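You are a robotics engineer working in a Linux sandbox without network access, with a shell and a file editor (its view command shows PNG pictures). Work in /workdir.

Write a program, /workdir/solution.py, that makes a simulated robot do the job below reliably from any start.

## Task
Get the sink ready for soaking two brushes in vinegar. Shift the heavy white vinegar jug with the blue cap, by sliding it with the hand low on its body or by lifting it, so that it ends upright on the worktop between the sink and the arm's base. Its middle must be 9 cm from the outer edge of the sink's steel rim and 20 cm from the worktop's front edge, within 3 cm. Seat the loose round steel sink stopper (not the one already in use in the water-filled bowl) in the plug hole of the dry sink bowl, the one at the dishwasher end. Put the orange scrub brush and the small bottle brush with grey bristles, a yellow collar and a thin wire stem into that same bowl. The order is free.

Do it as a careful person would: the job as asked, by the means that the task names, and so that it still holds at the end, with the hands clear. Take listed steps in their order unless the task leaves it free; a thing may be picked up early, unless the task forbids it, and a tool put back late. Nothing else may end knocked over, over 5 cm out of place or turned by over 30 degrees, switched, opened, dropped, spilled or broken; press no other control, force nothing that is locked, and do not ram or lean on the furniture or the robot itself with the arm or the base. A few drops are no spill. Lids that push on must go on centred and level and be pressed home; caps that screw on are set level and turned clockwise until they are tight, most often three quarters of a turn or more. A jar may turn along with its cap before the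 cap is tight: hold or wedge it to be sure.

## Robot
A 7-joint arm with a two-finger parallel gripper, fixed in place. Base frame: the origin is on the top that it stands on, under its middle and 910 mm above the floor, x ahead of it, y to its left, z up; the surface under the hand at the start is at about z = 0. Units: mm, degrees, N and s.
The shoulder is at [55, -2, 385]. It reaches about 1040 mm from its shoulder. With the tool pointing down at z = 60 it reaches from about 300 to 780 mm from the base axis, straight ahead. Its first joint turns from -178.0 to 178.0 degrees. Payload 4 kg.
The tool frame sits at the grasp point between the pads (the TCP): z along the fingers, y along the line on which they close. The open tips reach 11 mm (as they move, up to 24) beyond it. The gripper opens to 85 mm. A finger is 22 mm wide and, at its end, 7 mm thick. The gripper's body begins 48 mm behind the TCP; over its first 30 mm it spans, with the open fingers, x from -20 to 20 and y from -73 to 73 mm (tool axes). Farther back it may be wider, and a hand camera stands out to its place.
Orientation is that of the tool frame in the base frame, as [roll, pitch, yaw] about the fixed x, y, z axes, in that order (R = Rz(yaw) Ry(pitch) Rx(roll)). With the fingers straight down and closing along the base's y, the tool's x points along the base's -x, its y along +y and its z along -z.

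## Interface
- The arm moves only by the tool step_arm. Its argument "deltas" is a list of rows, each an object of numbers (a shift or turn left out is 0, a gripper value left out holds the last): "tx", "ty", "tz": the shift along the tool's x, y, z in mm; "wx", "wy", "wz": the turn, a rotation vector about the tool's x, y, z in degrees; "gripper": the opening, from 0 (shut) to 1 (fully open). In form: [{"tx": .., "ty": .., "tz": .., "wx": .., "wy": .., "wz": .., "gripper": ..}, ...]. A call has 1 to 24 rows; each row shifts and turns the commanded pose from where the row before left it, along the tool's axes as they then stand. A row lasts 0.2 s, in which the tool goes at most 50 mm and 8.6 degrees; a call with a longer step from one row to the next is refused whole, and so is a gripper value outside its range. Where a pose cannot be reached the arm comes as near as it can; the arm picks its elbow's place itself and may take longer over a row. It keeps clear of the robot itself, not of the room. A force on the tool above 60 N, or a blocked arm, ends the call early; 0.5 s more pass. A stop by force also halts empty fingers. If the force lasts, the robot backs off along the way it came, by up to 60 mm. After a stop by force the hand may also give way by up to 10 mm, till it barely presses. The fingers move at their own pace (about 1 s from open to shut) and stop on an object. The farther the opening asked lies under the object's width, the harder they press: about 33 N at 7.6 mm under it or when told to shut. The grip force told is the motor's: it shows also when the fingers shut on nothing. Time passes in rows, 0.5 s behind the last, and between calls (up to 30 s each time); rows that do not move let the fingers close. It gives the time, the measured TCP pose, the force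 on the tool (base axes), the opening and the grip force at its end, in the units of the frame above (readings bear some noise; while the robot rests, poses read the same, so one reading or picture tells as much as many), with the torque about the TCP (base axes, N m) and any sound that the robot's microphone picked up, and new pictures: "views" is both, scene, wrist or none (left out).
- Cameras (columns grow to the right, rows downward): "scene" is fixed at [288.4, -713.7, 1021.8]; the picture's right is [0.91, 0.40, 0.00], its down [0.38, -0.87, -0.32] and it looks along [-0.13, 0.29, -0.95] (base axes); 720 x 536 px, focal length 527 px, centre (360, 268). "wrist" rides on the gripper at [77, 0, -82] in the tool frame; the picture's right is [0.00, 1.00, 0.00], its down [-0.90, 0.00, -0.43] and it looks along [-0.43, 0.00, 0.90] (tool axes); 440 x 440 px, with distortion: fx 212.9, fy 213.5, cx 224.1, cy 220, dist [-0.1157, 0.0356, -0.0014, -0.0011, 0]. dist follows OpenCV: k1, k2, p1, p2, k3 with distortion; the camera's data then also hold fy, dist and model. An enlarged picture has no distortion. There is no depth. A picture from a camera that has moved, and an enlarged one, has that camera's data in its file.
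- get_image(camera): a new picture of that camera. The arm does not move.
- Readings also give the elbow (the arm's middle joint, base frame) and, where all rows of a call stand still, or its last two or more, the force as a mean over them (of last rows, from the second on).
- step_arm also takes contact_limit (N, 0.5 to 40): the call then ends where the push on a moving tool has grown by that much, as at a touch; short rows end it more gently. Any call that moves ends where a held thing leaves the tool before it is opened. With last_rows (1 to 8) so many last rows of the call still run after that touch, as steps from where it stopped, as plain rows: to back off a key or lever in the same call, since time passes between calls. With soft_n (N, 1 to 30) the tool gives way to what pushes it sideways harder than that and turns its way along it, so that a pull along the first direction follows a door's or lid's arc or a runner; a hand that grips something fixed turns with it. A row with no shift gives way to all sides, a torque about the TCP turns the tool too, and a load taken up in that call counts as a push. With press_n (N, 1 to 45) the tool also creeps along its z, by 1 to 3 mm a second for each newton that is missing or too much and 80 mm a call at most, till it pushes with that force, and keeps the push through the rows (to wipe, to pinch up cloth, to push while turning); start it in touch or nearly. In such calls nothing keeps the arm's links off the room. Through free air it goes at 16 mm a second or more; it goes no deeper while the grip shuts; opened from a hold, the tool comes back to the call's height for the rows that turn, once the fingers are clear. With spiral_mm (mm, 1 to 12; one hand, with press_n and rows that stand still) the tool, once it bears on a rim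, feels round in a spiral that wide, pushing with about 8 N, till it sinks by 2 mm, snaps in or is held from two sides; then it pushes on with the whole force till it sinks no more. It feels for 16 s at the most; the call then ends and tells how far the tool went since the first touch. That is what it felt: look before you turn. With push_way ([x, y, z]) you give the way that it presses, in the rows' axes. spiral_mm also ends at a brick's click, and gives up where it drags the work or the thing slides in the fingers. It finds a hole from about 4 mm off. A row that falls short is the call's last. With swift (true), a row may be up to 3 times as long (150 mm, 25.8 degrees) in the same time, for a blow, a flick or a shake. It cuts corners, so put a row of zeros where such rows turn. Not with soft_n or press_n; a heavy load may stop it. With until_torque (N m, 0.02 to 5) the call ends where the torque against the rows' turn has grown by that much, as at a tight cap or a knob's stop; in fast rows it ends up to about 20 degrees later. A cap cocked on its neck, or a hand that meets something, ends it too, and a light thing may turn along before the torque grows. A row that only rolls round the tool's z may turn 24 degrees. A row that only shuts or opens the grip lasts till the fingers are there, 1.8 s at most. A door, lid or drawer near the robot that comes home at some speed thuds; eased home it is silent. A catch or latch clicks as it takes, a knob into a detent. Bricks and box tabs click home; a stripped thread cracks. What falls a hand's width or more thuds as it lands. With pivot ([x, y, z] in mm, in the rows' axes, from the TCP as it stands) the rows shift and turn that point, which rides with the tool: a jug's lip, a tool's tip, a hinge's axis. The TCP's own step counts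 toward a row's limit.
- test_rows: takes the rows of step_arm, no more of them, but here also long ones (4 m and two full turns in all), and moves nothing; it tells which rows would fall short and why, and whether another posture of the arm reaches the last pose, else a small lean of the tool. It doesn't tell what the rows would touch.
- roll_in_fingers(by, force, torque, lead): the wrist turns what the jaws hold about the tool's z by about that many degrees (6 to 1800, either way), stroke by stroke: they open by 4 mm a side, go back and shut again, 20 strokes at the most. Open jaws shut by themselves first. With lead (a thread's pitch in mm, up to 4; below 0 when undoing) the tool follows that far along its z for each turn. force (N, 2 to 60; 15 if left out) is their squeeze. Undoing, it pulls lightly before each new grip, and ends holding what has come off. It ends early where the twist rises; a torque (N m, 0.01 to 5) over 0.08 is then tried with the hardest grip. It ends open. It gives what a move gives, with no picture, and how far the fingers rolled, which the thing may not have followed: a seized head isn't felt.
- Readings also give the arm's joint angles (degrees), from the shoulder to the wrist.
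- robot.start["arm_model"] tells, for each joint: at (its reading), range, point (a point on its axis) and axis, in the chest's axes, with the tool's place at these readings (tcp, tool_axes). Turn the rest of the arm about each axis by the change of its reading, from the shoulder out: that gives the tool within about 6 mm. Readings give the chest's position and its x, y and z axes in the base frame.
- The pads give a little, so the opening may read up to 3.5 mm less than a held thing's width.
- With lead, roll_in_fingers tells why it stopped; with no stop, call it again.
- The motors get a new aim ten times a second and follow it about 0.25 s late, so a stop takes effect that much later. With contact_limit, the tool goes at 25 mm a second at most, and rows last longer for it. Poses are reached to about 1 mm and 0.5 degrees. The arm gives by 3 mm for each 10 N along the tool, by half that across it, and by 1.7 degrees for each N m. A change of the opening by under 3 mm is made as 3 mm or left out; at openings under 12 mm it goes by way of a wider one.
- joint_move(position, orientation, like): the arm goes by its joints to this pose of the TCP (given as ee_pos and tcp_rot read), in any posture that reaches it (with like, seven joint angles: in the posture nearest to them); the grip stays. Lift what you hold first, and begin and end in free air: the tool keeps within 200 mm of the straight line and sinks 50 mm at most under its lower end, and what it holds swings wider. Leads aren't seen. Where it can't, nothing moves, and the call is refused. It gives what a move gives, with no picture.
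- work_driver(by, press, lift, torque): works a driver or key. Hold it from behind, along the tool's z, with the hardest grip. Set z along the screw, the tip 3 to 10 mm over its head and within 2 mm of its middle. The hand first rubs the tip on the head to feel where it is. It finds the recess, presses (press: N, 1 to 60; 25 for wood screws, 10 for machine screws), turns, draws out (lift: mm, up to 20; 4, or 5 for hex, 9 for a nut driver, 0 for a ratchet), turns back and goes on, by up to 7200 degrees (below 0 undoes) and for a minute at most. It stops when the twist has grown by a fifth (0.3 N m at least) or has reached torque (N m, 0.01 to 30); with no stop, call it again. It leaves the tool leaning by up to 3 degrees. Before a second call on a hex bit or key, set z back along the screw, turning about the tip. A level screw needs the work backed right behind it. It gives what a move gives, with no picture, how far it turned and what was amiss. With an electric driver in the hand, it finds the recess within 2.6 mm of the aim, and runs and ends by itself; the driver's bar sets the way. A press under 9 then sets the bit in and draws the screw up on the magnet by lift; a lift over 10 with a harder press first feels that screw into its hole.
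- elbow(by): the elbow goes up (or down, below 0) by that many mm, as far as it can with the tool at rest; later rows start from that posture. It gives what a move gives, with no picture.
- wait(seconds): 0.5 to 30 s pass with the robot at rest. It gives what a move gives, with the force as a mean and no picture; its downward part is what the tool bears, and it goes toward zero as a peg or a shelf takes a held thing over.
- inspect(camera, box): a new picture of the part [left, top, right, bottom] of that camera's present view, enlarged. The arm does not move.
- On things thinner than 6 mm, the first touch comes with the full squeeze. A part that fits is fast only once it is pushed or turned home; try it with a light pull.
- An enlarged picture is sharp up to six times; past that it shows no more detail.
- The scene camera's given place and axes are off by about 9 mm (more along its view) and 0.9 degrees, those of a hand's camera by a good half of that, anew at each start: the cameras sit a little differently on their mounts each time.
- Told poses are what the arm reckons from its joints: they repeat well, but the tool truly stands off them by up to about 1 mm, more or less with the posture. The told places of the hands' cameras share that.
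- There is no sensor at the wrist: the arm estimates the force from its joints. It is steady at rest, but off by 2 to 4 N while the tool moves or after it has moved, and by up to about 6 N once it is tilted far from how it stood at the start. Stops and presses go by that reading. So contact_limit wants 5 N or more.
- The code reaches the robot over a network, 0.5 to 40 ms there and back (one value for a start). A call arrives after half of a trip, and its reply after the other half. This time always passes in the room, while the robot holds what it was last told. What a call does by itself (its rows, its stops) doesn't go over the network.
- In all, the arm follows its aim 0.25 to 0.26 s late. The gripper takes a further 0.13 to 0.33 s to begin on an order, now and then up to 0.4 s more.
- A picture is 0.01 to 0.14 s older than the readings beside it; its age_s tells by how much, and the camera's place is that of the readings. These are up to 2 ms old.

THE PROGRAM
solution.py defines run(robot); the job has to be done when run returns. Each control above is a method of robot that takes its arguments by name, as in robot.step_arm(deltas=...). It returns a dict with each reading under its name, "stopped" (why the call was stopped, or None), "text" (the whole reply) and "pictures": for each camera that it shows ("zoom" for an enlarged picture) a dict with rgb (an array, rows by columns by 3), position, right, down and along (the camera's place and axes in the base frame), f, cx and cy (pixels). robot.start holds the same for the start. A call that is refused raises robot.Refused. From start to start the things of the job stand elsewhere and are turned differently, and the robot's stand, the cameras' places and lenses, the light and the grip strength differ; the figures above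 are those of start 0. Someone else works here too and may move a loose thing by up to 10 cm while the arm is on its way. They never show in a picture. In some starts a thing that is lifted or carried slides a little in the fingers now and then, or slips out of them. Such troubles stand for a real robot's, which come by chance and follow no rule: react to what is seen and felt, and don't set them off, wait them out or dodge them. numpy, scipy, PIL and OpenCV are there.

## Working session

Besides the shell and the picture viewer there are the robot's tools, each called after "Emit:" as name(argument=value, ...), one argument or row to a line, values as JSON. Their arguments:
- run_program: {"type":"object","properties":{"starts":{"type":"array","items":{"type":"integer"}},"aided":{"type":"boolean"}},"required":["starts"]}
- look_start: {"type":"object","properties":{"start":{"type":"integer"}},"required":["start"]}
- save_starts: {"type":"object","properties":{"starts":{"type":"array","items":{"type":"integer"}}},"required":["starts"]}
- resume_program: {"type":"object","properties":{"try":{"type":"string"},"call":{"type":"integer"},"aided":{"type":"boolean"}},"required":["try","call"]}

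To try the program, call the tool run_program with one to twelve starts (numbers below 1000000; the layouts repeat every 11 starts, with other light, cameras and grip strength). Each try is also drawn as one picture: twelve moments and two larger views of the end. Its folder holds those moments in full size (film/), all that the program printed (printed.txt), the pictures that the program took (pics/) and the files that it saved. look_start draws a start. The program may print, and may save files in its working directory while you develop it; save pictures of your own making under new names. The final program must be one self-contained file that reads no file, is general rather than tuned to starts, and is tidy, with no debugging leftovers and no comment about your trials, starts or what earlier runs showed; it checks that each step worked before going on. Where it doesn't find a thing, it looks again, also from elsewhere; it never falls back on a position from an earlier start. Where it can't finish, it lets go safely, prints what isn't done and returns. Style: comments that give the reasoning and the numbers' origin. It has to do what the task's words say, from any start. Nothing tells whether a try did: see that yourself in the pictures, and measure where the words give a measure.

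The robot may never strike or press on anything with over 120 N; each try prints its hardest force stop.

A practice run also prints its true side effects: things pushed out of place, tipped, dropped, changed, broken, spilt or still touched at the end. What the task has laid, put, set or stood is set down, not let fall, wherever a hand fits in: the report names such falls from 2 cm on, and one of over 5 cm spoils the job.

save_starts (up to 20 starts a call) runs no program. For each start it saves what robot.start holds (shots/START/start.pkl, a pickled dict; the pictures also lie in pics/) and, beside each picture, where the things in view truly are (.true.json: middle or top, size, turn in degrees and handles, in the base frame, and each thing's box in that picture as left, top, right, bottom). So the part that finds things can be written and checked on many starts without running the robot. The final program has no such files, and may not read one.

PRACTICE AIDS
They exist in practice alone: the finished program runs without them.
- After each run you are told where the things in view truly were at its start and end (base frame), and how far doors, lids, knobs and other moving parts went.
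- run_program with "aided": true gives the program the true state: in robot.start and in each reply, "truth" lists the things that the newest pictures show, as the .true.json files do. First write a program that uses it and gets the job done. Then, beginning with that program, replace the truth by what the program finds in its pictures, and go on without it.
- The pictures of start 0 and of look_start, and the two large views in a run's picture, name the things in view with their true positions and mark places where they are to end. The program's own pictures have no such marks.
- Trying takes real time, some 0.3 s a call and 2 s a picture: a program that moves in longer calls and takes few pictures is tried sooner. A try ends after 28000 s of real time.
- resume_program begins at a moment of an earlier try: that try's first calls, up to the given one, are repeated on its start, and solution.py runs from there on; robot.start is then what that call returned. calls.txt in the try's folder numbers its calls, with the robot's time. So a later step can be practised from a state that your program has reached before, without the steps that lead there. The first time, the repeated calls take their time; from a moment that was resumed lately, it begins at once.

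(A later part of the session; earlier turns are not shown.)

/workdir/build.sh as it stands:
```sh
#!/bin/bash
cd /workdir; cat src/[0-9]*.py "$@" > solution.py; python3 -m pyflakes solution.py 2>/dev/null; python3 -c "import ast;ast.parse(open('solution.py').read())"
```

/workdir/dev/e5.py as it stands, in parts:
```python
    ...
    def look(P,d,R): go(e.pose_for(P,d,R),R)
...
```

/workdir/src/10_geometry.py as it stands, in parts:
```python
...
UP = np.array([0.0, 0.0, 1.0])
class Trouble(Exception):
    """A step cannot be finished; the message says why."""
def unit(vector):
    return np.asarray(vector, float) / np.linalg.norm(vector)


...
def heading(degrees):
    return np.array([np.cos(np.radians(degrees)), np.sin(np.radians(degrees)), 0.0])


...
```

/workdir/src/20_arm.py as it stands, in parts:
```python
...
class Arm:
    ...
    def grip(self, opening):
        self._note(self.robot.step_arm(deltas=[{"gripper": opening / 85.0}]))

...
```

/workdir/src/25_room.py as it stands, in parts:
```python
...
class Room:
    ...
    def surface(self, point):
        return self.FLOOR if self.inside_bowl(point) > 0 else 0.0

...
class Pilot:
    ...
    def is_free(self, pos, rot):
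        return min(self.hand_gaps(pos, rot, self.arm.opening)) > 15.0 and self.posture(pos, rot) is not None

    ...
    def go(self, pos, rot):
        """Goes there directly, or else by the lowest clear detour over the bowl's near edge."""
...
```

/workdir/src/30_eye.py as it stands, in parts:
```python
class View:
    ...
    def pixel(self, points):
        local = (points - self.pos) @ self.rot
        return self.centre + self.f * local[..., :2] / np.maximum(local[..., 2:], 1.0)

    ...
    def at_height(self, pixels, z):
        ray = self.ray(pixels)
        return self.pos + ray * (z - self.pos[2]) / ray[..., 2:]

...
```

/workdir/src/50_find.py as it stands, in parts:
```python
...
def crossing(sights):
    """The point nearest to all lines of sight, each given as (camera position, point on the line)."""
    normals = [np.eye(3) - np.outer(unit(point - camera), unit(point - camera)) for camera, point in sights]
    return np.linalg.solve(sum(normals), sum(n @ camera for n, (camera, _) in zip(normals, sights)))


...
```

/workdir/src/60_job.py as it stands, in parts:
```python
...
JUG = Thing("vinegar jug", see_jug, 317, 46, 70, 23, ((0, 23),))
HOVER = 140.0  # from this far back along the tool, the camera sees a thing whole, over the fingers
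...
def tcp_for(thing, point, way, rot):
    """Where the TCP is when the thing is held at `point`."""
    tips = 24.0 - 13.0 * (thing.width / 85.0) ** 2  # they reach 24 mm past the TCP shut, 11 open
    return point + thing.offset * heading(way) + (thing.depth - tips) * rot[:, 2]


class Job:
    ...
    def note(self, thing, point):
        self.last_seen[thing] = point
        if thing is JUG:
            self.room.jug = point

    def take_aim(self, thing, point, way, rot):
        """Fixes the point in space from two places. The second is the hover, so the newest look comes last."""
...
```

```bash
cd /workdir; cat src/25_room.py src/30_eye.py src/40_calib.py
```

```text
def box_gap(points, low, high):
    """Distance of points from a box, below 0 inside it."""
    beyond = np.maximum(np.asarray(low) - points, points - np.asarray(high))
    return np.linalg.norm(np.maximum(beyond, 0.0), axis=-1) + np.minimum(beyond.max(axis=-1), 0.0)


class Room:
    """The fixtures that the arm must keep off, hung on the plug hole as the camera finds it.

    The sink's frame has its origin over the hole at worktop height; its first axis runs along
    the worktop away from the arm and its second toward the front edge. Sizes in that frame
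    were measured on this make of sink and tap, from pictures redrawn to scale.
    """

    FLOOR = -159.0
    WALL = -335.0
    FILLET = 55.0  # the floor is flat from this far inside the bowl's opening
    ROUGH_RIM, ROUGH_FRONT = -200.0, 300.0  # only to aim the camera by; both are then measured

    def __init__(self, hole, along):
        self.hole, self.along, self.jug = hole, along, None
        self.axes = np.array([heading(along), heading(along + 90), UP])

    def point(self, ahead, aside, z=0.0):
        return flat(self.hole) + np.array([ahead, aside, z]) @ self.axes

    def local(self, points):
        return (points - flat(self.hole)) @ self.axes.T

    def inside_bowl(self, points):
        """How far points lie inside the bowl's opening: 372 by 430 mm, with corners of 90 mm radius."""
        return 90.0 - box_gap(self.local(points)[..., :2], [-85, -145], [107, 105])

    def surface(self, point):
        return self.FLOOR if self.inside_bowl(point) > 0 else 0.0

    def gaps(self, points):
        """Distance from the nearest of worktop, bowl, wall, tap, wall cabinet and jug."""
        local, z = self.local(points), points[:, 2]
        inside = self.inside_bowl(points) + 0.15 * np.minimum(z, 0.0)  # the bowl's walls slope inward
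        sink = np.where(z > 0, np.hypot(z, np.maximum(inside, 0.0)), np.minimum(inside, z - self.FLOOR))
        gaps = [sink, local[:, 1] - self.WALL, box_gap(local, [5, self.WALL, 145], [300, -30, 900]),
                box_gap(local, [-2000, self.WALL, 490], [-665, -15, 2000])]
        if self.jug is not None:
            # Its handle stands out 92 mm up to a height of 270; above that there is only the cap.
            polar = np.column_stack([np.linalg.norm(flat(self.jug) - points * [1, 1, 0], axis=1), z])
            gaps += [box_gap(polar, [-92, -200], [92, 270]), box_gap(polar, [-25, 0], [25, self.jug[2]])]
        return np.min(gaps, axis=0)

    def clutter_gaps(self, points):
        """Distance from the strip along the wall where bottles and tall brushes are kept."""
        return box_gap(self.local(points)[:, 1:], [-900, -200], [self.WALL + 90, 270])


class Pilot:
    """Chooses postures and ways that keep the arm, the hand and its load off the room."""

    # Balls (x, y, z, radius in tool axes) round the palm, the wrist, the camera and its fittings.
    BODY = [(0, 0, -75, 40), (0, 0, -120, 46), (0, 0, -170, 46), (0, 0, -220, 46), (0, 0, -265, 46),
            (0, 0, -309, 60), (85, 0, -95, 22), (58, 28, -160, 25), (58, -28, -160, 25), (-58, 0, -90, 26)]

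    def __init__(self, arm, room):
        self.arm, self.room = arm, room
        self.load = []  # balls round what the hand carries
        self.shunned = []  # postures on the way to which the arm met something

    def hand_balls(self, pos, rot, opening, tips=True):
        """World centres and radii. Without `tips`, the parts that are meant to come close are left out."""
        finger = [(opening / 2 + 14, -20, 14), (48 + opening / 8, -62, 17)] + tips * [(opening / 2 + 4, 12, 12)]
        balls = np.array(self.BODY + [(0, side * y, z, radius) for y, z, radius in finger for side in (-1, 1)]
                         + tips * self.load, float)
        return pos + balls[:, :3] @ rot.T, balls[:, 3]

    def hand_gaps(self, pos, rot, opening, tips=True):
        """The hand's distance from the fixtures, and from the clutter along the wall."""
        centres, radii = self.hand_balls(pos, rot, opening, tips)
        return np.min(self.room.gaps(centres) - radii), np.min(self.room.clutter_gaps(centres) - radii)

    def link_gap(self, joints):
        shoulder, elbow, wrist = self.arm.chain.forward(joints)[2][[1, 3, 5]]
        centres = np.r_[np.linspace(shoulder, elbow, 12)[2:], np.linspace(elbow, wrist, 9)]
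        # The links are 47 mm in radius, and pass each other side by side at the elbow.
        radii = np.maximum(47.0, 72.0 - 0.25 * np.linalg.norm(centres - elbow, axis=1))
        return np.min(self.room.gaps(centres) - radii)

    def posture(self, pos, rot):
        """Joint angles with the links 12 mm clear, the elbow swung aside if need be; or None."""
        for swing in (0.0, 20.0, -20.0, 35.0, -35.0):
            joints = self.arm.chain.posture(pos, rot, swing)
            if joints is None and swing == 0.0:
                break
            # Lower than -10 degrees at the shoulder, the arm folds back too near its own base.
            if (joints is not None and joints[1] > -10.0 and self.link_gap(joints) > 12.0
                    and all(np.abs(joints - other)[:4].max() > 8.0 for other in self.shunned)):
                return joints
        return None

    def is_free(self, pos, rot):
        return min(self.hand_gaps(pos, rot, self.arm.opening)) > 15.0 and self.posture(pos, rot) is not None

    def is_clear(self, stations):
        """Whether the way through these postures keeps 15 mm off; near its ends it need only gain room."""
        path = np.concatenate([np.linspace(a, b, int(np.abs(b - a).max() / 3.0) + 8)
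                               for a, b in zip(stations, stations[1:])])
        poses = [self.arm.chain.forward(joints)[:2] for joints in path]
        gaps = np.array([(*self.hand_gaps(*pose, self.arm.opening), self.link_gap(joints))
                         for pose, joints in zip(poses, path)])
        gone = np.cumsum(np.r_[0.0, np.abs(np.diff(path, axis=0)).max(axis=1)])[:, None]
        needed = np.minimum(15.0, np.minimum(gaps[0] + 0.3 * gone, gaps[-1] + 0.3 * (gone[-1] - gone)))
        return bool(np.all(gaps > needed - 3.0))

    def go(self, pos, rot):
        """Goes there directly, or else by the lowest clear detour over the bowl's near edge."""
        arm, goal = self.arm, self.posture(pos, rot)
        if goal is None:
            raise Trouble("a pose is out of reach")
        for detour in self.detours(pos, rot):
            stations = [self.posture(*pose) for pose in detour] + [goal]
            if all(joints is not None for joints in stations) and self.is_clear([arm.joints] + stations):
                for joints, pose in zip(stations, detour + [(pos, rot)]):
                    if not arm.by_joints(joints, pose):
                        self.shunned += [] if arm.dropped else [joints]
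                        raise Trouble(arm.stopped)
                return
        raise Trouble("there is no clear way")

    def detours(self, pos, rot):
        yield []
        here, turned = self.arm.pos, self.arm.rot
        for z in (100.0, 180.0, 280.0, 400.0):
            middle = self.room.point(Room.ROUGH_RIM, 0.0, z)
            rise = [(flat(here) + max(z, here[2]) * UP, turned)]
            sink = [(flat(pos) + max(z, pos[2]) * UP, rot)]
            yield from ([(middle, rot)], [(middle, turned), (middle, rot)], rise + sink,
                        rise + [(middle, turned), (middle, rot)] + sink)


class View:
    """One undistorted picture with its camera. `mount` corrects the told pose:
    a turn (degrees) and a shift (mm), both in the camera's own axes."""

    def __init__(self, picture, mount=np.zeros(6)):
        self.rgb = np.asarray(picture["rgb"], np.uint8)
        self.f, self.centre = picture["f"], np.array([picture["cx"], picture["cy"]])
        self.told_pos = np.array(picture["position"], float)
        self.told_rot = np.column_stack([picture["right"], picture["down"], picture["along"]])
        self.remount(mount)

    def remount(self, mount):
        self.pos = self.told_pos + self.told_rot @ mount[3:]
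        self.rot = self.told_rot @ turn(mount[:3], 1.0)

    def pixel(self, points):
        local = (points - self.pos) @ self.rot
        return self.centre + self.f * local[..., :2] / np.maximum(local[..., 2:], 1.0)

    def ray(self, pixels):
        slope = (np.asarray(pixels, float) - self.centre) / self.f
        return np.concatenate([slope, np.ones_like(slope[..., :1])], axis=-1) @ self.rot.T

    def at_height(self, pixels, z):
        ray = self.ray(pixels)
        return self.pos + ray * (z - self.pos[2]) / ray[..., 2:]

    def sample(self, points, image=None):
        """What the picture shows at these world points (a 2-D array of them)."""
        pixels = (self.pixel(points) - 0.5).astype(np.float32)
        return cv2.remap(self.rgb if image is None else image, pixels, None, cv2.INTER_LINEAR)

    def sees(self, points):
        """Which points are in the picture and above the fingers, which rise to 7 degrees under its axis."""
        x, y = np.moveaxis(self.pixel(points), -1, 0)
        bottom = min(self.rgb.shape[0] - 2, self.centre[1] + 0.12 * self.f)
        return (x > 2) & (x < self.rgb.shape[1] - 2) & (y > 2) & (y < bottom)


def level_grid(centre, half, pitch, facing=0.0):
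    """Points of a level square round `centre`; columns run along `facing`, rows to its left."""
    steps = np.arange(-half, half + pitch / 2, pitch)
    return centre + steps[None, :, None] * heading(facing) + steps[:, None, None] * heading(facing + 90)


class Eye:
    """The hand camera."""

    def __init__(self, arm):
        self.arm, self.mount = arm, np.zeros(6)
        lens = arm.robot.start["pictures"]["wrist"]
        told = View(lens)
        self.size, self.f, self.centre = told.rgb.shape[0], told.f, told.centre
        self.barrel = lens["dist"][:2]
        self.offset = arm.rot.T @ (told.pos - arm.pos)
        self.axes = arm.rot.T @ told.rot

    def pose_for(self, point, distance, rot):
        """TCP position from which the point is seen 15 degrees over the camera's axis, clear of the fingers."""
        sight = rot @ self.axes @ unit([0.0, -np.tan(np.radians(15.0)), 1.0])
        return point - distance * sight - rot @ self.offset

    def look(self, point=None, span=None):
        """The whole view, or an enlarged part of it that is `span` mm wide at `point`."""
        half, middle = self.size / 2, np.full(2, self.size / 2)
        if point is not None:
            local = (self.arm.rot.T @ (point - self.arm.pos) - self.offset) @ self.axes
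            slope = local[:2] / local[2]
            square = min(slope @ slope, 1.5)
            middle = self.centre + self.f * slope * (1 + self.barrel[0] * square + self.barrel[1] * square ** 2)
            half = np.clip(self.f * span / 2 / local[2], self.size / 12, self.size / 2)
            middle = np.clip(middle, half, self.size - half)
        box = [int(edge) for edge in np.r_[middle - half, middle + half]]
        return View(self.arm.robot.inspect(camera="wrist", box=box)["pictures"]["zoom"], self.mount)


def grey(rgb):
    return cv2.cvtColor(rgb, cv2.COLOR_RGB2GRAY).astype(np.float32)


def blur(image, sigma):
    return cv2.GaussianBlur(image, (0, 0), sigma)


def peak_offset(scores, row, column):
    """Sub-cell place (columns, rows) of a maximum, from parabolas through its neighbours."""
    def vertex(before, top, after):
        return 0.5 * (before - after) / min(before - 2 * top + after, -1e-9)
    return np.array([vertex(*scores[row, column - 1:column + 2]), vertex(*scores[row - 1:row + 2, column])])


def speckle_matches(views, centre, reach):
    """Pixel pairs that show the same 28 mm patch of the worktop, found within `reach` mm."""
    grid, half = level_grid(centre, 200.0, 1.0), 14
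    tops = [grey(view.sample(grid)) for view in views]
    tops = [blur(top, 0.7) - blur(top, 4.0) for top in tops]
    border = half + reach
    valid = [ndimage.minimum_filter(view.sees(grid), 2 * border + 1) for view in views]
    spots = range(border, len(grid) - border, 24)
    matches = []
    for a, b in itertools.combinations(range(len(views)), 2):
        pairs = []
        for row, column in itertools.product(spots, spots):
            if not (valid[a][row, column] and valid[b][row, column]):
                continue
            patch = tops[a][row - half:row + half + 1, column - half:column + half + 1]
            field = tops[b][row - border:row + border + 1, column - border:column + border + 1]
            scores = cv2.matchTemplate(field, patch, cv2.TM_CCOEFF_NORMED)
            _, best, _, (x, y) = cv2.minMaxLoc(scores)
            if best < 0.6 or not (0 < x < 2 * reach and 0 < y < 2 * reach):
                continue
            # An edge matches all along itself; speckle matches in one place only.
            rivals = scores.copy()
            rivals[max(y - 3, 0):y + 4, max(x - 3, 0):x + 4] = -1
            if rivals.max() < best - 0.25:
                shift = np.r_[peak_offset(scores, y, x) + [x - reach, y - reach], 0.0]
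                pairs.append([views[a].pixel(grid[row, column]), views[b].pixel(grid[row, column] + shift)])
        if pairs:
            matches.append((views[a], views[b], np.array(pairs)))
    return matches


def fit_mount(views, centre):
    """The camera's true seat on the hand: the one under which all views agree about the worktop."""
    def disagreement(mount):
        for view in views:
            view.remount(mount)
        gaps = [a.at_height(pairs[:, 0], 0.0) - b.at_height(pairs[:, 1], 0.0) for a, b, pairs in matches]
        return np.concatenate(gaps)[:, :2].ravel()

    mount = np.zeros(6)
    for reach in (26, 8):  # told poses are some 5 mm and 0.5 degrees off, in two views at once
        matches = speckle_matches(views, centre, reach)
        if sum(len(pairs) for _, _, pairs in matches) < 60:
            return None
        mount = least_squares(disagreement, mount, loss="soft_l1", f_scale=0.3).x
        error = np.median(np.abs(disagreement(mount)))
    return mount if error < 1.0 else None
```

```bash
cd /workdir; cat src/50_find.py
```

```text
class Plan:
    """A picture redrawn as seen from straight above, true to scale at the height of `centre`."""

    def __init__(self, view, centre, half):
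        self.pitch = float(np.clip(np.linalg.norm(centre - view.pos) / view.f, 0.4, 2.0))
        self.grid = level_grid(centre, half, self.pitch)
        self.valid = view.sees(self.grid)
        self.rgb = view.sample(self.grid)

    def point(self, column, row):
        return self.grid[0, 0] + self.pitch * np.array([column, row, 0.0])

    def colours(self):
        """Smoothed red, green and blue; the offset keeps their ratios calm in the dark."""
        return np.moveaxis(blur(self.rgb.astype(np.float32), 0.8) + 8.0, -1, 0)

    def blobs(self, mask, least):
        """The world points of each patch of the mask that covers `least` square mm."""
        count, labels, stats, _ = cv2.connectedComponentsWithStats((mask & self.valid).astype(np.uint8))
        return [self.grid[labels == k] for k in range(1, count)
                if stats[k, cv2.CC_STAT_AREA] * self.pitch ** 2 >= least]


def long_axis(points):
    """Middle of a patch, its long direction, and each point's place along and across that."""
    middle = points.mean(axis=0)
    axis = np.r_[np.linalg.eigh(np.cov((points - middle)[:, :2].T))[1][:, 1], 0.0]
    return middle, axis, (points - middle) @ axis, (points - middle) @ np.cross(UP, axis)


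def fan(view, image, centre, ways, along, across):
    """The image on a strip (along x across, mm) for each bearing out from `centre`."""
    return np.array([view.sample(centre + np.asarray(along)[:, None, None] * heading(way)
                                 + np.asarray(across)[None, :, None] * heading(way + 90), image)
                     for way in ways])


def edge_slopes(plan):
    """Each point's change of brightness as a complex number, 0 outside the picture."""
    image = blur(np.log(grey(plan.rgb) + 20.0), 1.0)
    slope = cv2.Sobel(image, cv2.CV_32F, 1, 0) + 1j * cv2.Sobel(image, cv2.CV_32F, 0, 1)
    return slope * ndimage.binary_erosion(plan.valid, iterations=4)


def find_rings(view, near, reach, bands, least):
    """Centres, best first, of bands (inner, outer, sign) of round (+1) or spoke-like (-1) edges.

    Only the edges' directions count, since steel is as bright or as dark as what it mirrors.
    A perfect pattern scores 1 and clutter about 0; centres that score under `least` are left out.
    """
    outer = max(band[1] for band in bands)
    plan = Plan(view, near, reach + outer)
    slope = edge_slopes(plan)
    edges = slope ** 2 / (np.abs(slope) ** 2 + 0.1 ** 2)
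    steps = np.arange(-int(outer / plan.pitch), int(outer / plan.pitch) + 1) * plan.pitch
    spoke = steps[None, :] + 1j * steps[:, None]
    scores = np.ones(slope.shape)
    for inner, outer, sign in bands:
        band = (np.abs(spoke) >= inner) & (np.abs(spoke) <= outer)
        wanted = sign * band * np.exp(2j * np.angle(spoke)) / band.sum()
        agreement = sum(cv2.filter2D(part(edges), -1, part(wanted), borderType=cv2.BORDER_CONSTANT)
                        for part in (np.real, np.imag))
        seen = cv2.filter2D(plan.valid.astype(np.float32), -1, band / band.sum(), borderType=cv2.BORDER_CONSTANT)
        scores = np.minimum(scores, agreement / np.maximum(seen, 0.7))
    scores[np.abs(plan.grid - near).max(axis=-1) > reach] = -1.0
    while scores.max() > least:
        centre = plan.point(*cv2.minMaxLoc(scores)[3])
        scores[np.linalg.norm(plan.grid - centre, axis=-1) < outer] = -1.0
        yield centre


def centre_rings(view, centre, inner, outer):
    """Refines a centre: the normals of round edges all pass through the true one."""
    plan = Plan(view, centre, outer + 15.0)
    slope = edge_slopes(plan).ravel()
    points, strength = plan.grid.reshape(-1, 3)[:, :2], np.abs(slope)
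    tangents = np.column_stack([-slope.imag, slope.real]) / (strength[:, None] + 1e-6)
    for tolerance in np.geomspace(10.0, 2.0, 12):
        radius = np.linalg.norm(points - centre[:2], axis=1)
        miss = np.sum(tangents * (points - centre[:2]), axis=1)
        weight = (radius > inner) * (radius < outer) * np.minimum(strength, 1.0) / (1 + (miss / tolerance) ** 2) ** 2
        weighted = tangents.T * weight
        centre = centre + np.r_[np.linalg.lstsq(weighted @ tangents, weighted @ miss, rcond=None)[0], 0.0]
    return centre


# Each finder is given a view, a place to search round (at the height to assume) and how far to
# search. It returns the point to grip or aim at and the thing's bearing, or None.

OPEN_HOLE = [(13, 24, -1), (34, 59, 1)]  # the strainer's spokes within the flange, 114 mm across


def see_flange(view, near, reach):
    """The plug hole's steel flange, whether or not the stopper is in."""
    for centre in find_rings(view, near, reach, [(44, 59, 1)], 0.35):
        return centre_rings(view, centre, 51, 61), 0.0
    return None


def see_open_hole(view, near, reach):
    """The strainer's spokes tell the open hole from the stopped one of the other bowl."""
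    for centre in find_rings(view, near, reach, OPEN_HOLE, 0.25):
        return see_flange(view, centre, 15.0)
    return None


def see_stopper(view, near, reach):
    """The stopper's rolled rim, 62 to 82 mm across, with no spokes inside it."""
    for centre in find_rings(view, near, reach, [(28, 35, 1), (35, 42, 1)], 0.4):
        if next(find_rings(view, centre, 15.0, OPEN_HOLE[:1], 0.15), None) is None:
            return centre_rings(view, centre, 30, 44), 0.0
    return None


def see_scrub_brush(view, near, reach):
    """The thickest part of the orange handle, and the bearing from there to the head."""
    plan = Plan(view, near, reach + 150.0)
    red, green, blue = plan.colours()
    orange = (red > 1.6 * green) & (red > 2.2 * blue) & (red > 60)
    for points in sorted(plan.blobs(orange, 900.0), key=len, reverse=True):
        middle, axis, along, across = long_axis(points)
        # 167 mm long, or 110 where the bristles hide the head.
        if not (95 < np.ptp(along) < 200 and np.ptp(across) < 45):
            continue
        if np.sum(along > along.max() - 55) > np.sum(along < along.min() + 55):
            axis, along = -axis, -along
        from_butt = along - along.min()
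        grip = points[np.abs(from_butt - 40.0) < 5].mean(axis=0)
        if np.abs(grip - near).max() < reach:
            return grip, bearing(points[np.abs(from_butt - 75.0) < 5].mean(axis=0)
                                 - points[np.abs(from_butt - 20.0) < 5].mean(axis=0))
    return None


def see_bottle_brush(view, near, reach):
    """The yellow collar, and the bearing from there along the wire stem."""
    plan = Plan(view, near, reach + 15.0)
    red, green, blue = plan.colours()
    yellow = (green > 1.6 * blue) & (red > green) & (red < 1.55 * green) & (red > 50)
    yellow = cv2.morphologyEx(yellow.astype(np.uint8), cv2.MORPH_CLOSE, np.ones((5, 5), np.uint8)) > 0
    image = np.log(grey(view.rgb) + 20.0)
    best, found = 0.0, None
    for points in plan.blobs(yellow, 25.0):
        collar, axis, along, across = long_axis(points)
        if not (8 < np.ptp(along) < 24 and np.ptp(across) < 11):  # it measures 16 by 6 mm
            continue
        # The stem is a line that differs from both its sides, in line with the collar.
        ways = bearing(axis) + np.r_[-20:20:0.5, 160:200:0.5]
        left, line, right = np.moveaxis(fan(view, image, collar, ways, np.arange(14, 70), [-2.5, 0, 2.5]), -1, 0)
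        wire = np.median(np.minimum(np.abs(line - left), np.abs(line - right)), axis=1)
        # The bristles are the roughest thing in sight and lie at the collar's other end.
        ends = fan(view, image, collar, bearing(axis) + np.array([180, 0]), np.arange(15, 50), np.arange(-10, 11))
        rough = np.median(np.abs(np.diff(ends, axis=1)), axis=(1, 2))
        end = int(np.argmax(rough))
        half = slice(80 * end, 80 * end + 80)
        score = min(wire[half].max(), rough[end])
        if score > max(best, 0.04):
            best, found = score, (collar, wrap(ways[half][np.argmax(wire[half])]))
    return found


def see_jug(view, near, reach):
    """The top of the blue cap, and the bearing from there to the handle."""
    plan = Plan(view, near, reach + 40.0)
    red, green, blue = plan.colours()
    # The cap is a violet blue; sponges and tiles are greener.
    cap = (blue > 1.5 * green) & (blue > 1.5 * red) & (green < 1.6 * red)
    for points in sorted(plan.blobs(cap, 1000.0), key=len, reverse=True):
        _, _, along, across = long_axis(points)
        filled = len(points) * plan.pitch ** 2 / (np.ptp(along) * np.ptp(across))
        if not (38 < np.ptp(across) < 56 and np.ptp(along) < 70 and filled > 0.68):  # 46 mm across
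            continue
        # The cap's side shows toward the camera only, so its far edge is the top's.
        middle = points.mean(axis=0)
        away = unit(flat(middle - view.pos) + 1e-6)
        top = middle + away * (np.max((points - middle) @ away) - np.ptp(points @ np.cross(UP, away)) / 2)
        # The handle, 22 mm thick and 50 mm lower, is a white bar with darker worktop on both sides.
        ways = np.arange(0, 360, 4)
        strips = fan(view, view.rgb[..., 2].astype(np.float32), top - 50 * UP, ways,
                     np.arange(50, 66, 2), [-24, -20, -4, 0, 4, 20, 24]).mean(axis=1)
        bar = strips[:, 2:5].mean(axis=1) - np.maximum(strips[:, :2].mean(axis=1), strips[:, 5:].mean(axis=1))
        return top, wrap(float(ways[np.argmax(bar)]))
    return None


def crossing(sights):
    """The point nearest to all lines of sight, each given as (camera position, point on the line)."""
    normals = [np.eye(3) - np.outer(unit(point - camera), unit(point - camera)) for camera, point in sights]
    return np.linalg.solve(sum(normals), sum(n @ camera for n, (camera, _) in zip(normals, sights)))


def edge_bearing(view, centre):
    """Bearing, to within a quarter turn, of the straight level edges that a kitchen is full of."""
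    image = blur(np.log(grey(view.rgb) + 20.0), 0.8)

    def straightness(way):
        grid = level_grid(centre, 330.0, 2.0, way)
        top, seen = view.sample(grid, image), view.sees(grid)
        rows = np.diff(top, axis=0) * (seen[1:] & seen[:-1])
        columns = np.diff(top, axis=1) * (seen[:, 1:] & seen[:, :-1])
        return np.sum(rows.sum(axis=1) ** 2) + np.sum(columns.sum(axis=0) ** 2)

    rough = max(np.arange(0.0, 90.0, 1.5), key=straightness)
    return max(rough + np.arange(-1.5, 1.6, 0.25), key=straightness)


def worktop_end(views, start, way):
    """The point where the bare worktop ends, going from `start` on that bearing, or None.

    Its speckle looks the same in any two views; steel, and the floor far below, do not.
    """
    grid = level_grid(start, 260.0, 1.0, way)[200:321, 220:]
    tops = [ndimage.gaussian_filter1d(top, 0.8, axis=0) - ndimage.gaussian_filter1d(top, 4.0, axis=0)
            for top in (grey(view.sample(grid)) for view in views)]
    seen = [ndimage.binary_erosion(view.sees(grid), iterations=8, border_value=1) for view in views]
    both, power = np.zeros((2, grid.shape[1]))
    for a, b in itertools.combinations(range(len(views)), 2):
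        shared = seen[a] & seen[b]
        both += np.sum(shared * tops[a] * tops[b], axis=0)
        power += np.sum(shared * (tops[a] ** 2 + tops[b] ** 2) / 2, axis=0)
    alike = both / np.maximum(power, 1e-6)
    level = np.median(alike[:80])
    end = int(np.argmax(np.cumsum(alike - level / 2)))
    in_view = end + 12 < len(power) and power[end + 12] > 0
    return grid[60, end] if level > 0.4 and in_view else None
```

```bash
cd /workdir; cat src/60_job.py; cat dev/dbg.py dev/rep.py
```

```text
class Thing(NamedTuple):
    """What is known of a thing beforehand: its make, not its place. Lengths in mm."""

    name: str
    see: Callable
    height: float  # of the point that `see` gives, over the surface that the thing rests on
    width: float  # between the pads
    gape: float  # the opening to come down with; the neighbours leave little more
    depth: float  # how far the fingertips go past the point
    body: tuple  # balls that cover it: (place along its bearing, radius)
    leans: tuple = (0,)  # of the hand, best first
    tips: tuple = (0,)
    offset: float = 0.0  # from the point to the pads' middle, along the thing


# The arm reaches the bowl's floor only with the hand leaning, and a thing that is to lie level
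# there must be picked up with that same lean. The stopper is held by its 16 mm ball knob.
STOPPER = Thing("sink stopper", see_stopper, 14, 16, 28, -3, ((0, 41),), (18, 22, 15, 26))
# The caddy's lip stops one finger early, the more so the more the hand leans or tips.
SCRUB_BRUSH = Thing("scrub brush", see_scrub_brush, 10, 24, 36, 4,
                    ((-28, 13), (0, 13), (28, 10), (56, 9), (85, 15), (113, 15)), (10, 15, 20), (0, 6, -6))
# The pads are 22 mm wide and the bristles begin 13 mm from the collar's middle.
BOTTLE_BRUSH = Thing("bottle brush", see_bottle_brush, 12, 6, 17, 8,
                     ((-46, 18), (-28, 18), (0, 4), (28, 4), (56, 4), (84, 4), (110, 4)),
                     (14, 19), (0, 6, -6, 12, -12), offset=10)
# The cap is 17 mm high; the fingertips go 6 mm past it and stay well over the jug's shoulder.
JUG = Thing("vinegar jug", see_jug, 317, 46, 70, 23, ((0, 23),))

HOVER = 140.0  # from this far back along the tool, the camera sees a thing whole, over the fingers
ATTEMPTS = 6


def tcp_for(thing, point, way, rot):
    """Where the TCP is when the thing is held at `point`."""
    tips = 24.0 - 13.0 * (thing.width / 85.0) ** 2  # they reach 24 mm past the TCP shut, 11 open
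    return point + thing.offset * heading(way) + (thing.depth - tips) * rot[:, 2]


class Job:
    def __init__(self, robot):
        self.arm = Arm(robot)
        self.eye = Eye(self.arm)
        self.room = self.pilot = self.jug_goal = None
        self.last_seen = {}

    # ---- Getting to know the room

    def find_sink(self):
        """Finds the open plug hole from high up, starting where the fixed camera is aimed."""
        scene = View(self.arm.robot.start["pictures"]["scene"])
        way = bearing(scene.at_height(scene.centre, 0.0))
        # At this height the fingertips pass over anything that stands on a worktop.
        self.arm.unfold(420.0 * heading(way) + 450.0 * UP)
        for swing, radius in itertools.product((0, 15, -15), (420.0, 480.0)):
            pose = radius * heading(way + swing) + 450.0 * UP, hand(way + swing, 25)
            if not self.arm.by_joints(self.arm.chain.posture(*pose), pose):
                raise Trouble(self.arm.stopped)
            for aside in (0, 15, -15):
                spot = 780.0 * heading(way + swing + aside) + Room.FLOOR * UP  # about the end of the arm's reach
                found = see_open_hole(self.eye.look(spot, 440.0), spot, 160.0)
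                found = found and see_open_hole(self.eye.look(found[0], 200.0), found[0], 30.0)
                if found:
                    hole = found[0]
                    edges = edge_bearing(self.eye.look(), 0.85 * flat(hole))
                    return Room(hole, bearing(hole) + (edges - bearing(hole) + 45.0) % 90.0 - 45.0)
        raise Trouble("no open plug hole is in sight")

    def survey(self):
        """Calibrates the hand camera on the bare worktop, and measures the hole and the jug's goal."""
        self.room = room = self.find_sink()
        self.pilot = Pilot(self.arm, room)
        self.search(JUG)
        rough_goal = room.point(Room.ROUGH_RIM - 90.0, Room.ROUGH_FRONT - 200.0)
        corner = room.point(Room.ROUGH_RIM - 70.0, Room.ROUGH_FRONT - 150.0)
        views = []
        for skew in (0.0, 25.0, -25.0):
            # The camera's seat on the hand shows only in views that differ in turn, lean and distance.
            for distance, facing, lean, tip in ((480, 0, 10, 0), (490, -70, 5, 0), (500, 70, 5, 0), (480, 0, -10, 0),
                                                (600, 0, 12, 14), (500, 0, 12, -16)):
                rot = hand(bearing(corner) + facing + skew, lean, tip)
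                pos = self.eye.pose_for(corner, distance, rot)
                if self.pilot.is_free(pos, rot):
                    self.pilot.go(pos, rot)
                    views.append(self.eye.look(corner, 440.0))
            mount = fit_mount(views, corner) if len(views) > 3 else None
            rim = worktop_end(views, rough_goal, room.along)
            front = worktop_end(views, corner, room.along + 90.0)
            if mount is not None and rim is not None and front is not None:
                break
        else:
            raise Trouble("the sink's rim and the worktop's edge cannot be measured")
        self.eye.mount = mount
        # The task's measures: 9 cm from the rim's outer edge and 20 cm from the front edge.
        # That edge has a rounded nose, 10 mm wide, which shows no speckle.
        self.jug_goal = room.point(room.local(rim)[0] - 90.0, room.local(front)[1] + 10.0 - 200.0)
        for side in (0, 1, -1):
            view = self.view_of(room.hole, 320.0, 190.0, side)
            found = view and see_flange(view, room.hole, 35.0)
            if found:
                room.hole = found[0]
                return
        raise Trouble("the plug hole is not seen from close by")

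    # ---- Looking for things

    def view_of(self, point, distance, span, side=0):
        """An enlarged view from as nearly straight above as the room allows; `side` moves the standpoint."""
        poses = itertools.product((0, 60, 120, 200), (10, 18, 26, 2), (0, 30, -30, 60, -60))
        for extra, lean, facing in sorted(poses, key=lambda p: p[0] + 8 * abs(p[1] - 10) + abs(p[2])):
            rot = hand(bearing(point) + facing, lean, 14.0 * side)
            pos = self.eye.pose_for(point, distance + extra, rot)
            if self.pilot.is_free(pos, rot):
                self.pilot.go(pos, rot)
                return self.eye.look(point, span)
        return None

    def search(self, thing):
        """Looks where the thing was last, then all over the worktop and the bowl, then again from the sides."""
        room = self.room
        if thing is JUG:
            spots = [room.point(ahead, aside) for ahead, aside in ((-380, 60), (-300, -80), (-480, 0))]
            distance, span, reach = 260.0, 450.0, 170.0
        else:
            spots = [room.point(ahead, aside) for aside in (-180, -10, 160) for ahead in (-290, -440)]
            spots += [room.point(ahead, aside, Room.FLOOR) for aside in (60, -90) for ahead in (-50, 70)]
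            distance, span, reach = 420.0, 320.0, 110.0
        if thing in self.last_seen:
            last = flat(self.last_seen[thing]) + room.surface(self.last_seen[thing]) * UP
            spots = sorted(spots + [last], key=lambda spot: np.linalg.norm(flat(spot - last)))
        for side, spot in itertools.product((0, 1, -1), spots):
            near = spot + thing.height * UP
            view = self.view_of(near, distance, span, side)
            found = view and thing.see(view, near, reach)
            if found:
                # What is seen past the rim may lie on another surface than the one looked at.
                point = view.at_height(view.pixel(found[0]), room.surface(found[0]) + thing.height)
                self.note(thing, point)
                return point, found[1]
        raise Trouble("it is nowhere to be seen")

    def note(self, thing, point):
        self.last_seen[thing] = point
        if thing is JUG:
            self.room.jug = point

    def take_aim(self, thing, point, way, rot):
        """Fixes the point in space from two places. The second is the hover, so the newest look comes last."""
        hover = tcp_for(thing, point, way, rot) - HOVER * rot[:, 2]
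        # A step toward the camera's side would hide the thing behind the fingers.
        asides = [hover + rise * UP + (100.0 + rise / 4) * axis for rise in (0, 80, 160, 240)
                  for axis in (rot[:, 1], -rot[:, 1], -rot[:, 0])]
        aside = next((pos for pos in asides if self.pilot.is_free(pos, rot)), None)
        if aside is None:
            raise Trouble("there is no room to look at it")
        places = [along for along, _ in thing.body]
        sights = []
        for pos in (aside, hover):
            self.pilot.go(pos, rot)
            view = self.eye.look(point + np.mean(places) * heading(way), 150.0 + np.ptp(places) / 2)
            found = thing.see(view, point, 35.0)
            if not found:
                raise Trouble("it is no longer where it was seen")
            sights.append((view.pos, found[0]))
        fixed = crossing(sights)
        resting = self.room.surface(fixed) + thing.height
        apart = max(np.linalg.norm(np.cross(unit(seen - camera), fixed - camera)) for camera, seen in sights)
        if apart > 2.5 or not -25.0 < fixed[2] - resting < 45.0:
            raise Trouble("two looks at it disagree")
        # The two looks give the height to about 5 mm: enough to tell whether it lies on top of something.
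        point = view.at_height(view.pixel(found[0]), resting if fixed[2] < resting + 8.0 else fixed[2])
        self.note(thing, point)
        return point, found[1]

    # ---- Planning

    def fits(self, thing, point, way, rot):
        """Whether the arm can bring the hand down on, or with, a thing there."""
        stops = tcp_for(thing, point, way, rot) - np.array([0.0, HOVER / 2, HOVER])[:, None] * rot[:, 2]
        return (self.arm.chain.reaches(stops[0], rot)
                and all(self.pilot.hand_gaps(stop, rot, thing.gape, tips=False)[0] > 3.0 for stop in stops)
                and all(self.pilot.posture(stop, rot) is not None for stop in stops[::2]))

    def grips(self, thing, point, way):
        """Possible grips as (cost, twist, lean, tip), best first: upright, yet tipped away from what is near."""
        def cost(twist, lean, tip):
            rot = hand(way + twist, lean, tip)
            gap, clutter = self.pilot.hand_gaps(tcp_for(thing, point, way, rot), rot, thing.gape, tips=False)
            return (0.05 * abs(twist) + 4 * thing.leans.index(lean) + 0.4 * abs(tip)
                    - min(gap, 25.0) - 0.5 * min(clutter, 15.0))

        twists = range(-90, 91, 15) if thing is STOPPER else (0, 180)
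        grips = sorted((cost(*grip), *grip) for grip in itertools.product(twists, thing.leans, thing.tips))
        return (grip for grip in grips if self.fits(thing, point, way, hand(way + grip[1], *grip[2:])))

    def plan(self, thing, point, way, places):
        """The best pair of a grip and one of the places (point, bearing, cost).

        Returns the tool's orientation for the grip, and its pose at the place.
        """
        best, choice = np.inf, None
        for grip_cost, twist, lean, tip in self.grips(thing, point, way):
            if grip_cost + min(cost for _, _, cost in places) > best - 3.0:
                break
            # The farther the hand faces from straight out, the less its lean helps the arm to reach.
            # A few degrees more lean let a brush down on one end first, which does no harm.
            options = [(grip_cost + cost + 0.03 * abs(wrap(place_way + twist - bearing(place))) + 0.5 * extra,
                        place, place_way, extra)
                       for place, place_way, cost in places for extra in ((0,) if thing is STOPPER else (0, 5))]
            for cost, place, place_way, extra in sorted(options, key=lambda option: option[0]):
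                if cost >= best:
                    break
                rot = hand(place_way + twist, lean + extra)
                if self.fits(thing, place, place_way, rot):
                    best, choice = cost, (hand(way + twist, lean, tip), tcp_for(thing, place, place_way, rot), rot)
        if choice is None:
            raise Trouble("no grip suits both where it lies and where it is to go")
        return choice

    def free_places(self, brush):
        """Places on the bowl's flat floor, costed by how near the brush would come to anything there."""
        room, middle = self.room, self.room.point(0.0, 0.0, Room.FLOOR + brush.height)
        view = self.view_of(middle, 440.0, 380.0)
        if view is None:
            raise Trouble("the bowl cannot be looked into")
        plan = Plan(view, middle, 220.0)
        image = np.log(plan.rgb.astype(np.float32) + 20.0)
        # Bare steel shades off smoothly; anything that lies on it has a sharp outline.
        sharp = np.abs(blur(image, 1.0) - blur(image, 2.5)).max(axis=-1) > 0.06
        flange = np.abs(np.linalg.norm(plan.grid - middle, axis=-1) - 54.0) < 12.0  # it is flush with the floor
        taken = (sharp | ~plan.valid) & ~flange & (room.inside_bowl(plan.grid) > Room.FILLET + 10.0)
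        room_left = ndimage.distance_transform_edt(~taken) * plan.pitch
        along, radii = np.array(brush.body + ((brush.offset, brush.gape / 2 + 8.0),)).T  # with the fingers
        points = level_grid(middle, 170.0, 10.0, room.along).reshape(-1, 3)
        places = []
        for way in room.along + np.arange(0, 360, 15):
            body = points[:, None] + along[:, None] * heading(way)
            cells = (body - plan.grid[0, 0]) / plan.pitch
            spare = ndimage.map_coordinates(room_left, [cells[..., 1], cells[..., 0]], order=0) - radii
            inside = room.inside_bowl(body) - radii - Room.FILLET
            # Laid along the floor's edge, it leaves the most room for the next.
            costs = np.maximum(8.0 - spare, 0.0).sum(axis=1) + 0.1 * inside.mean(axis=1)
            on_floor = inside.min(axis=1) > 0
            places += [(point, way, cost) for point, cost in zip(points[on_floor], costs[on_floor])]
        return places

    # ---- Handling

    def feel_down(self, pos, way_down, beyond, limit=6.0):
        """Goes to `pos` and up to `beyond` it, slowly at the end, till it touches. Returns how far short it ended."""
        arm = self.arm
        if arm.line(pos - 20.0 * way_down, contact_limit=limit + 4.0):
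            arm.line(pos + beyond * way_down, step=2.5, contact_limit=limit)
        if arm.dropped:
            raise Trouble("it slipped out of the fingers")
        return (pos - arm.pos) @ way_down

    def back_off(self):
        self.arm.line(self.arm.pos - HOVER * self.arm.rot[:, 2])

    def release(self, thing):
        self.pilot.load = []
        self.arm.grip(thing.gape)
        self.back_off()

    def grasp(self, thing, point, way, rot):
        """Takes a last aim, comes down and shuts the fingers. Returns the thing's point and bearing."""
        arm = self.arm
        arm.grip(thing.gape)
        point, seen_way = self.take_aim(thing, point, way, rot)
        if thing in (SCRUB_BRUSH, BOTTLE_BRUSH):
            if abs(wrap(seen_way - way)) > 15.0:
                raise Trouble("it lies otherwise than it was seen")
            rot, way = turn(UP, wrap(seen_way - way)) @ rot, seen_way
        pos = tcp_for(thing, point, way, rot)
        # Low things are gripped as deep as the fingers can go, so these feel for what lies beneath.
        if (not arm.line(pos - 80.0 * rot[:, 2], rot, contact_limit=10.0)
                or self.feel_down(pos, rot[:, 2], 0.0 if thing is JUG else 7.0) > 9.0):
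            self.back_off()
            raise Trouble("the fingers met something on the way down")
        arm.grip(0.0)
        if not max(2.0, thing.width - 8.0) < arm.opening < thing.width + 4.0:
            self.release(thing)
            raise Trouble("the fingers did not shut on it")
        return point, seen_way

    def move_to_bowl(self, thing, point, way, places):
        arm, pilot = self.arm, self.pilot
        rot, place, place_rot = self.plan(thing, point, way, places)
        point, way = self.grasp(thing, point, way, rot)
        picked = arm.pos, arm.rot
        pilot.load = [(*(point + along * heading(way) - arm.pos) @ arm.rot, radius) for along, radius in thing.body]
        try:
            if not arm.line(arm.pos - 90.0 * arm.rot[:, 2], step=12.0):
                raise Trouble(arm.stopped)
            pilot.go(place - HOVER * place_rot[:, 2], place_rot)
            # The last stretch is straight down, so that nothing is dragged over the steel.
            arm.line(place + 45.0 * UP, contact_limit=10.0)
            if arm.stopped or self.feel_down(place, -UP, 12.0, 10.0 if thing is STOPPER else 6.0) > 40.0:
                raise Trouble(arm.stopped)
        except Trouble:
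            if not arm.dropped:
                self.put_back(*picked)
            raise
        finally:
            self.note(thing, arm.pos)
            self.release(thing)

    def put_back(self, pos, rot):
        """Sets the load down where it was taken from, which is known to be free."""
        self.back_off()
        self.pilot.go(pos - 90.0 * rot[:, 2], rot)
        self.feel_down(pos, rot[:, 2], 3.0)

    def shift_jug(self, cap, handle):
        arm = self.arm
        # With the pads toward and away from the handle, the handle's weight cannot swing the jug.
        way = min((handle + 90, handle - 90), key=lambda facing: abs(wrap(facing - bearing(cap))))
        cap, handle = self.grasp(JUG, cap, way, hand(way))
        rest = arm.pos + flat(self.jug_goal - jug_middle(cap, handle))
        try:
            # The arm gives 3 mm under it. Carried 12 mm over the worktop, it stays on its feet if it slips.
            if arm.line(arm.pos + 15.0 * UP, step=4.0):
                arm.line(rest + 13.0 * UP, contact_limit=12.0)
            if arm.dropped:
                raise Trouble("it slipped out of the fingers")
            self.feel_down(flat(arm.pos) + rest[2] * UP, -UP, 4.0, 14.0)
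        finally:
            self.note(JUG, flat(arm.pos) + JUG.height * UP)
            self.release(JUG)

    # ---- The steps

    def stopper_is_seated(self):
        """Seated, its rim lies 3 mm under the bowl's floor, with 4 mm of play in the flange."""
        hole = self.room.hole
        view = self.view_of(hole, 320.0, 190.0)
        found = view and see_stopper(view, hole - 3.0 * UP, 20.0)
        return bool(found) and np.linalg.norm(flat(found[0] - hole)) < 6.0

    def attend_to(self, thing, may_move):
        """Looks whether the thing is where it belongs, and says so; if it is not, has one go at it."""
        if thing is STOPPER and self.stopper_is_seated():
            return True
        point, way = self.search(thing)
        if thing is JUG and np.linalg.norm(flat(jug_middle(point, way) - self.jug_goal)) < 12.0:
            return True
        if thing in (SCRUB_BRUSH, BOTTLE_BRUSH) and self.room.surface(point) < 0:
            return True
        if may_move and thing is JUG:
            self.shift_jug(point, way)
        elif may_move and thing is STOPPER:
            # It is round, so the hand may face whichever way is easiest.
            hole = self.room.hole
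            seats = [(hole - 3.0 * UP, bearing(hole) + turned, 0.0) for turned in range(-135, 136, 15)]
            self.move_to_bowl(thing, point, bearing(point), seats)
        elif may_move:
            self.move_to_bowl(thing, point, way, self.free_places(thing))
        return False

    def finish(self, thing):
        for left in range(ATTEMPTS, -1, -1):
            try:
                if self.attend_to(thing, may_move=left > 0):
                    return True
            except Trouble as trouble:
                print(f"The {thing.name}: {trouble}.")
        return False


def jug_middle(cap, handle):
    """The body's middle is under the cap and the outline's 22 mm toward the handle; halfway serves for both."""
    return cap + 11.0 * heading(handle)


def run(robot):
    job = Job(robot)
    try:
        job.survey()
    except Trouble as trouble:
        print(f"Nothing is done: {trouble}.")
        return
    # The stopper goes in while the hole is free. The jug comes last: at its goal it is in the forearm's way.
    undone = [thing.name for thing in (STOPPER, SCRUB_BRUSH, BOTTLE_BRUSH, JUG) if not job.finish(thing)]
    print(f"Not in place: {', '.join(undone)}." if undone else "All is in place.")


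# ---- development tracing
import time as _time
np.set_printoptions(suppress=True,precision=1,linewidth=200)
def K(u,v,z=0): return np.array([(u+v)*.70711,(v-u)*.70711,z])
def UV(p): return np.array([(p[0]-p[1])*.70711,(p[0]+p[1])*.70711,p[2]])
_log=[]
def _fmt(x):
    if isinstance(x,Thing): return x.name
    if isinstance(x,np.ndarray) and x.shape==(3,): return str(UV(x))
    if isinstance(x,np.ndarray) and x.shape==(3,3):
        f=bearing(np.cross(x[:,1],-UP)); t=np.degrees(np.arcsin(-x[2,1])); l=turn_between(hand(f,0,t),x)[1]; return f'hand({f:.0f},{l:.0f},{t:.0f})'
    if isinstance(x,tuple): return '('+', '.join(map(_fmt,x))+')'
    if isinstance(x,list): return f'[{len(x)}]'
    if isinstance(x,float): return f'{x:.1f}'
    if isinstance(x,Room): return f'Room {UV(x.hole)} {x.along:.1f}'
    return '.' if isinstance(x,View) else str(x)
def _trace(cls,name,extra=lambda s:''):
    f=getattr(cls,name)
    def g(self,*a,**k):
        t=_time.process_time()
        try: r=f(self,*a,**k)
        except Trouble as e:
            _log.append(f'{name}{_fmt(a[:1])} !! {e} {extra(self)}'); raise
        _log.append(f'{name}{_fmt(a[:1])} -> {_fmt(r)} {extra(self)} cpu{_time.process_time()-t:.0f}'); return r
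    setattr(cls,name,g)
for _n in ('find_sink','search','take_aim','plan','put_back'): _trace(Job,_n)
_trace(Job,'survey',lambda s:f'goal {_fmt(s.jug_goal)} hole {_fmt(s.room and s.room.hole)} mount {s.eye.mount}')
_trace(Job,'feel_down',lambda s:f'F{UV(s.arm.force)} w{s.arm.opening} el{UV(s.arm.chain.forward(s.arm.joints)[2][3]).round()}')
_g=Arm.grip
def _grip(self,w):
    _g(self,w)
    if w==0: _log.append(f'  shut w{self.opening} at {UV(self.pos)}')
Arm.grip=_grip
_note0=Arm._note
def _note(self,reply):
    _note0(self,reply)
    if self.stopped and 'as much as was asked' not in self.stopped: _log.append(f'  STOP t{reply["clock"]} {UV(self.pos)} w{self.opening} q{self.joints.round()} {self.stopped[:60]}')
    for k in reply:
        if 'sound' in k and reply[k]: _log.append(f'  SOUND t{reply["clock"]} {UV(self.pos)} {reply[k]}')
Arm._note=_note
_bj=Arm.by_joints
def _by_joints(self,goal,pose=None):
    r=_bj(self,goal,pose)
    if r and np.abs(self.joints-goal).max()>15: _log.append(f'  POSTURE {goal} got {self.joints}')
    return r
Arm.by_joints=_by_joints
_run=run
def run(robot):
    try: _run(robot)
    finally: open('trace.txt','w').write('\n'.join(_log)+'\n')
import sys,glob,os,re
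n=int(sys.argv[1]) if len(sys.argv)>1 else 1
last=sorted(glob.glob('/workdir/runs/*/'))[-1].split('/')[-2][:3]
for d in sorted(glob.glob(f'/workdir/runs/{last}_*/')):
    L=open(d+'trace.txt').read().splitlines()
    out=[l for l in L if l.startswith('survey') or '!!' in l or 'STOP' in l or 'SOUND' in l or 'put_back' in l]
    fd=[re.search(r'-> (\S+)',l).group(1) for l in L if l.startswith('feel_down') and '->' in l]
    w=[l.split()[1] for l in L if 'shut' in l]
    print(d.split('/')[-2],'searches',sum(l.startswith('search') for l in L),'short',' '.join(fd),' '.join(w))
    for l in out: print('   ',l[:170].replace('survey() -> None ',''))
```

```bash
cd /workdir; python3 - <<'EOF'
import re
p='src/60_job.py'; s=open(p).read()
a=s.index('    def take_aim('); b=s.index('    # ---- Planning')
s=s[:a]+'''    def take_aim(self, thing, point, way, rot):
        """Fixes the point from the hover, so that the newest look comes just before the grip.

        A low thing may lie on top of another; a look from the side, taken first, tells its height.
        """
        hover = tcp_for(thing, point, way, rot) - HOVER * rot[:, 2]
        # A step toward the camera's side would hide the thing behind the fingers.
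        asides = (hover + rise * UP + (100.0 + rise / 4) * axis for rise in (0, 80, 160, 240)
                  for axis in (rot[:, 1], -rot[:, 1], -rot[:, 0]) if thing is not JUG)
        middle = point + np.mean([along for along, _ in thing.body]) * heading(way)
        sights = []
        for pos in [*itertools.islice((pos for pos in asides if self.pilot.is_free(pos, rot)), 1), hover]:
            self.pilot.go(pos, rot)
            view = self.eye.look(middle, thing.span)
            found = thing.see(view, point, 35.0)
            sights += [(view.pos, found[0])] if found else []
        if not found:
            raise Trouble("it is no longer where it was seen")
        height = self.room.surface(found[0]) + thing.height
        if len(sights) == 2:
            fixed = crossing(sights)
            apart = max(np.linalg.norm(np.cross(unit(seen - camera), fixed - camera)) for camera, seen in sights)
            # The crossing is good to about 5 mm, unless the thing has moved between the looks.
            if apart < 2.5 and height + 8.0 < fixed[2] < height + 45.0:
                height = fixed[2]
        point = view.at_height(view.pixel(found[0]), height)
        self.note(thing, point)
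        return point, found[1]

'''+s[b:]
s=s.replace('''    height: float  # of the point''','''    span: float  # the width of a picture that shows all that `see` needs
    height: float  # of the point''')
s=s.replace('see_stopper, 14,','see_stopper, 150, 14,').replace('see_scrub_brush, 10,','see_scrub_brush, 220, 10,').replace('see_bottle_brush, 12,','see_bottle_brush, 230, 12,').replace('see_jug, 317,','see_jug, 300, 317,')
open(p,'w').write(s)
EOF
./build.sh dev/dbg.py
```

```text
(no output)
```

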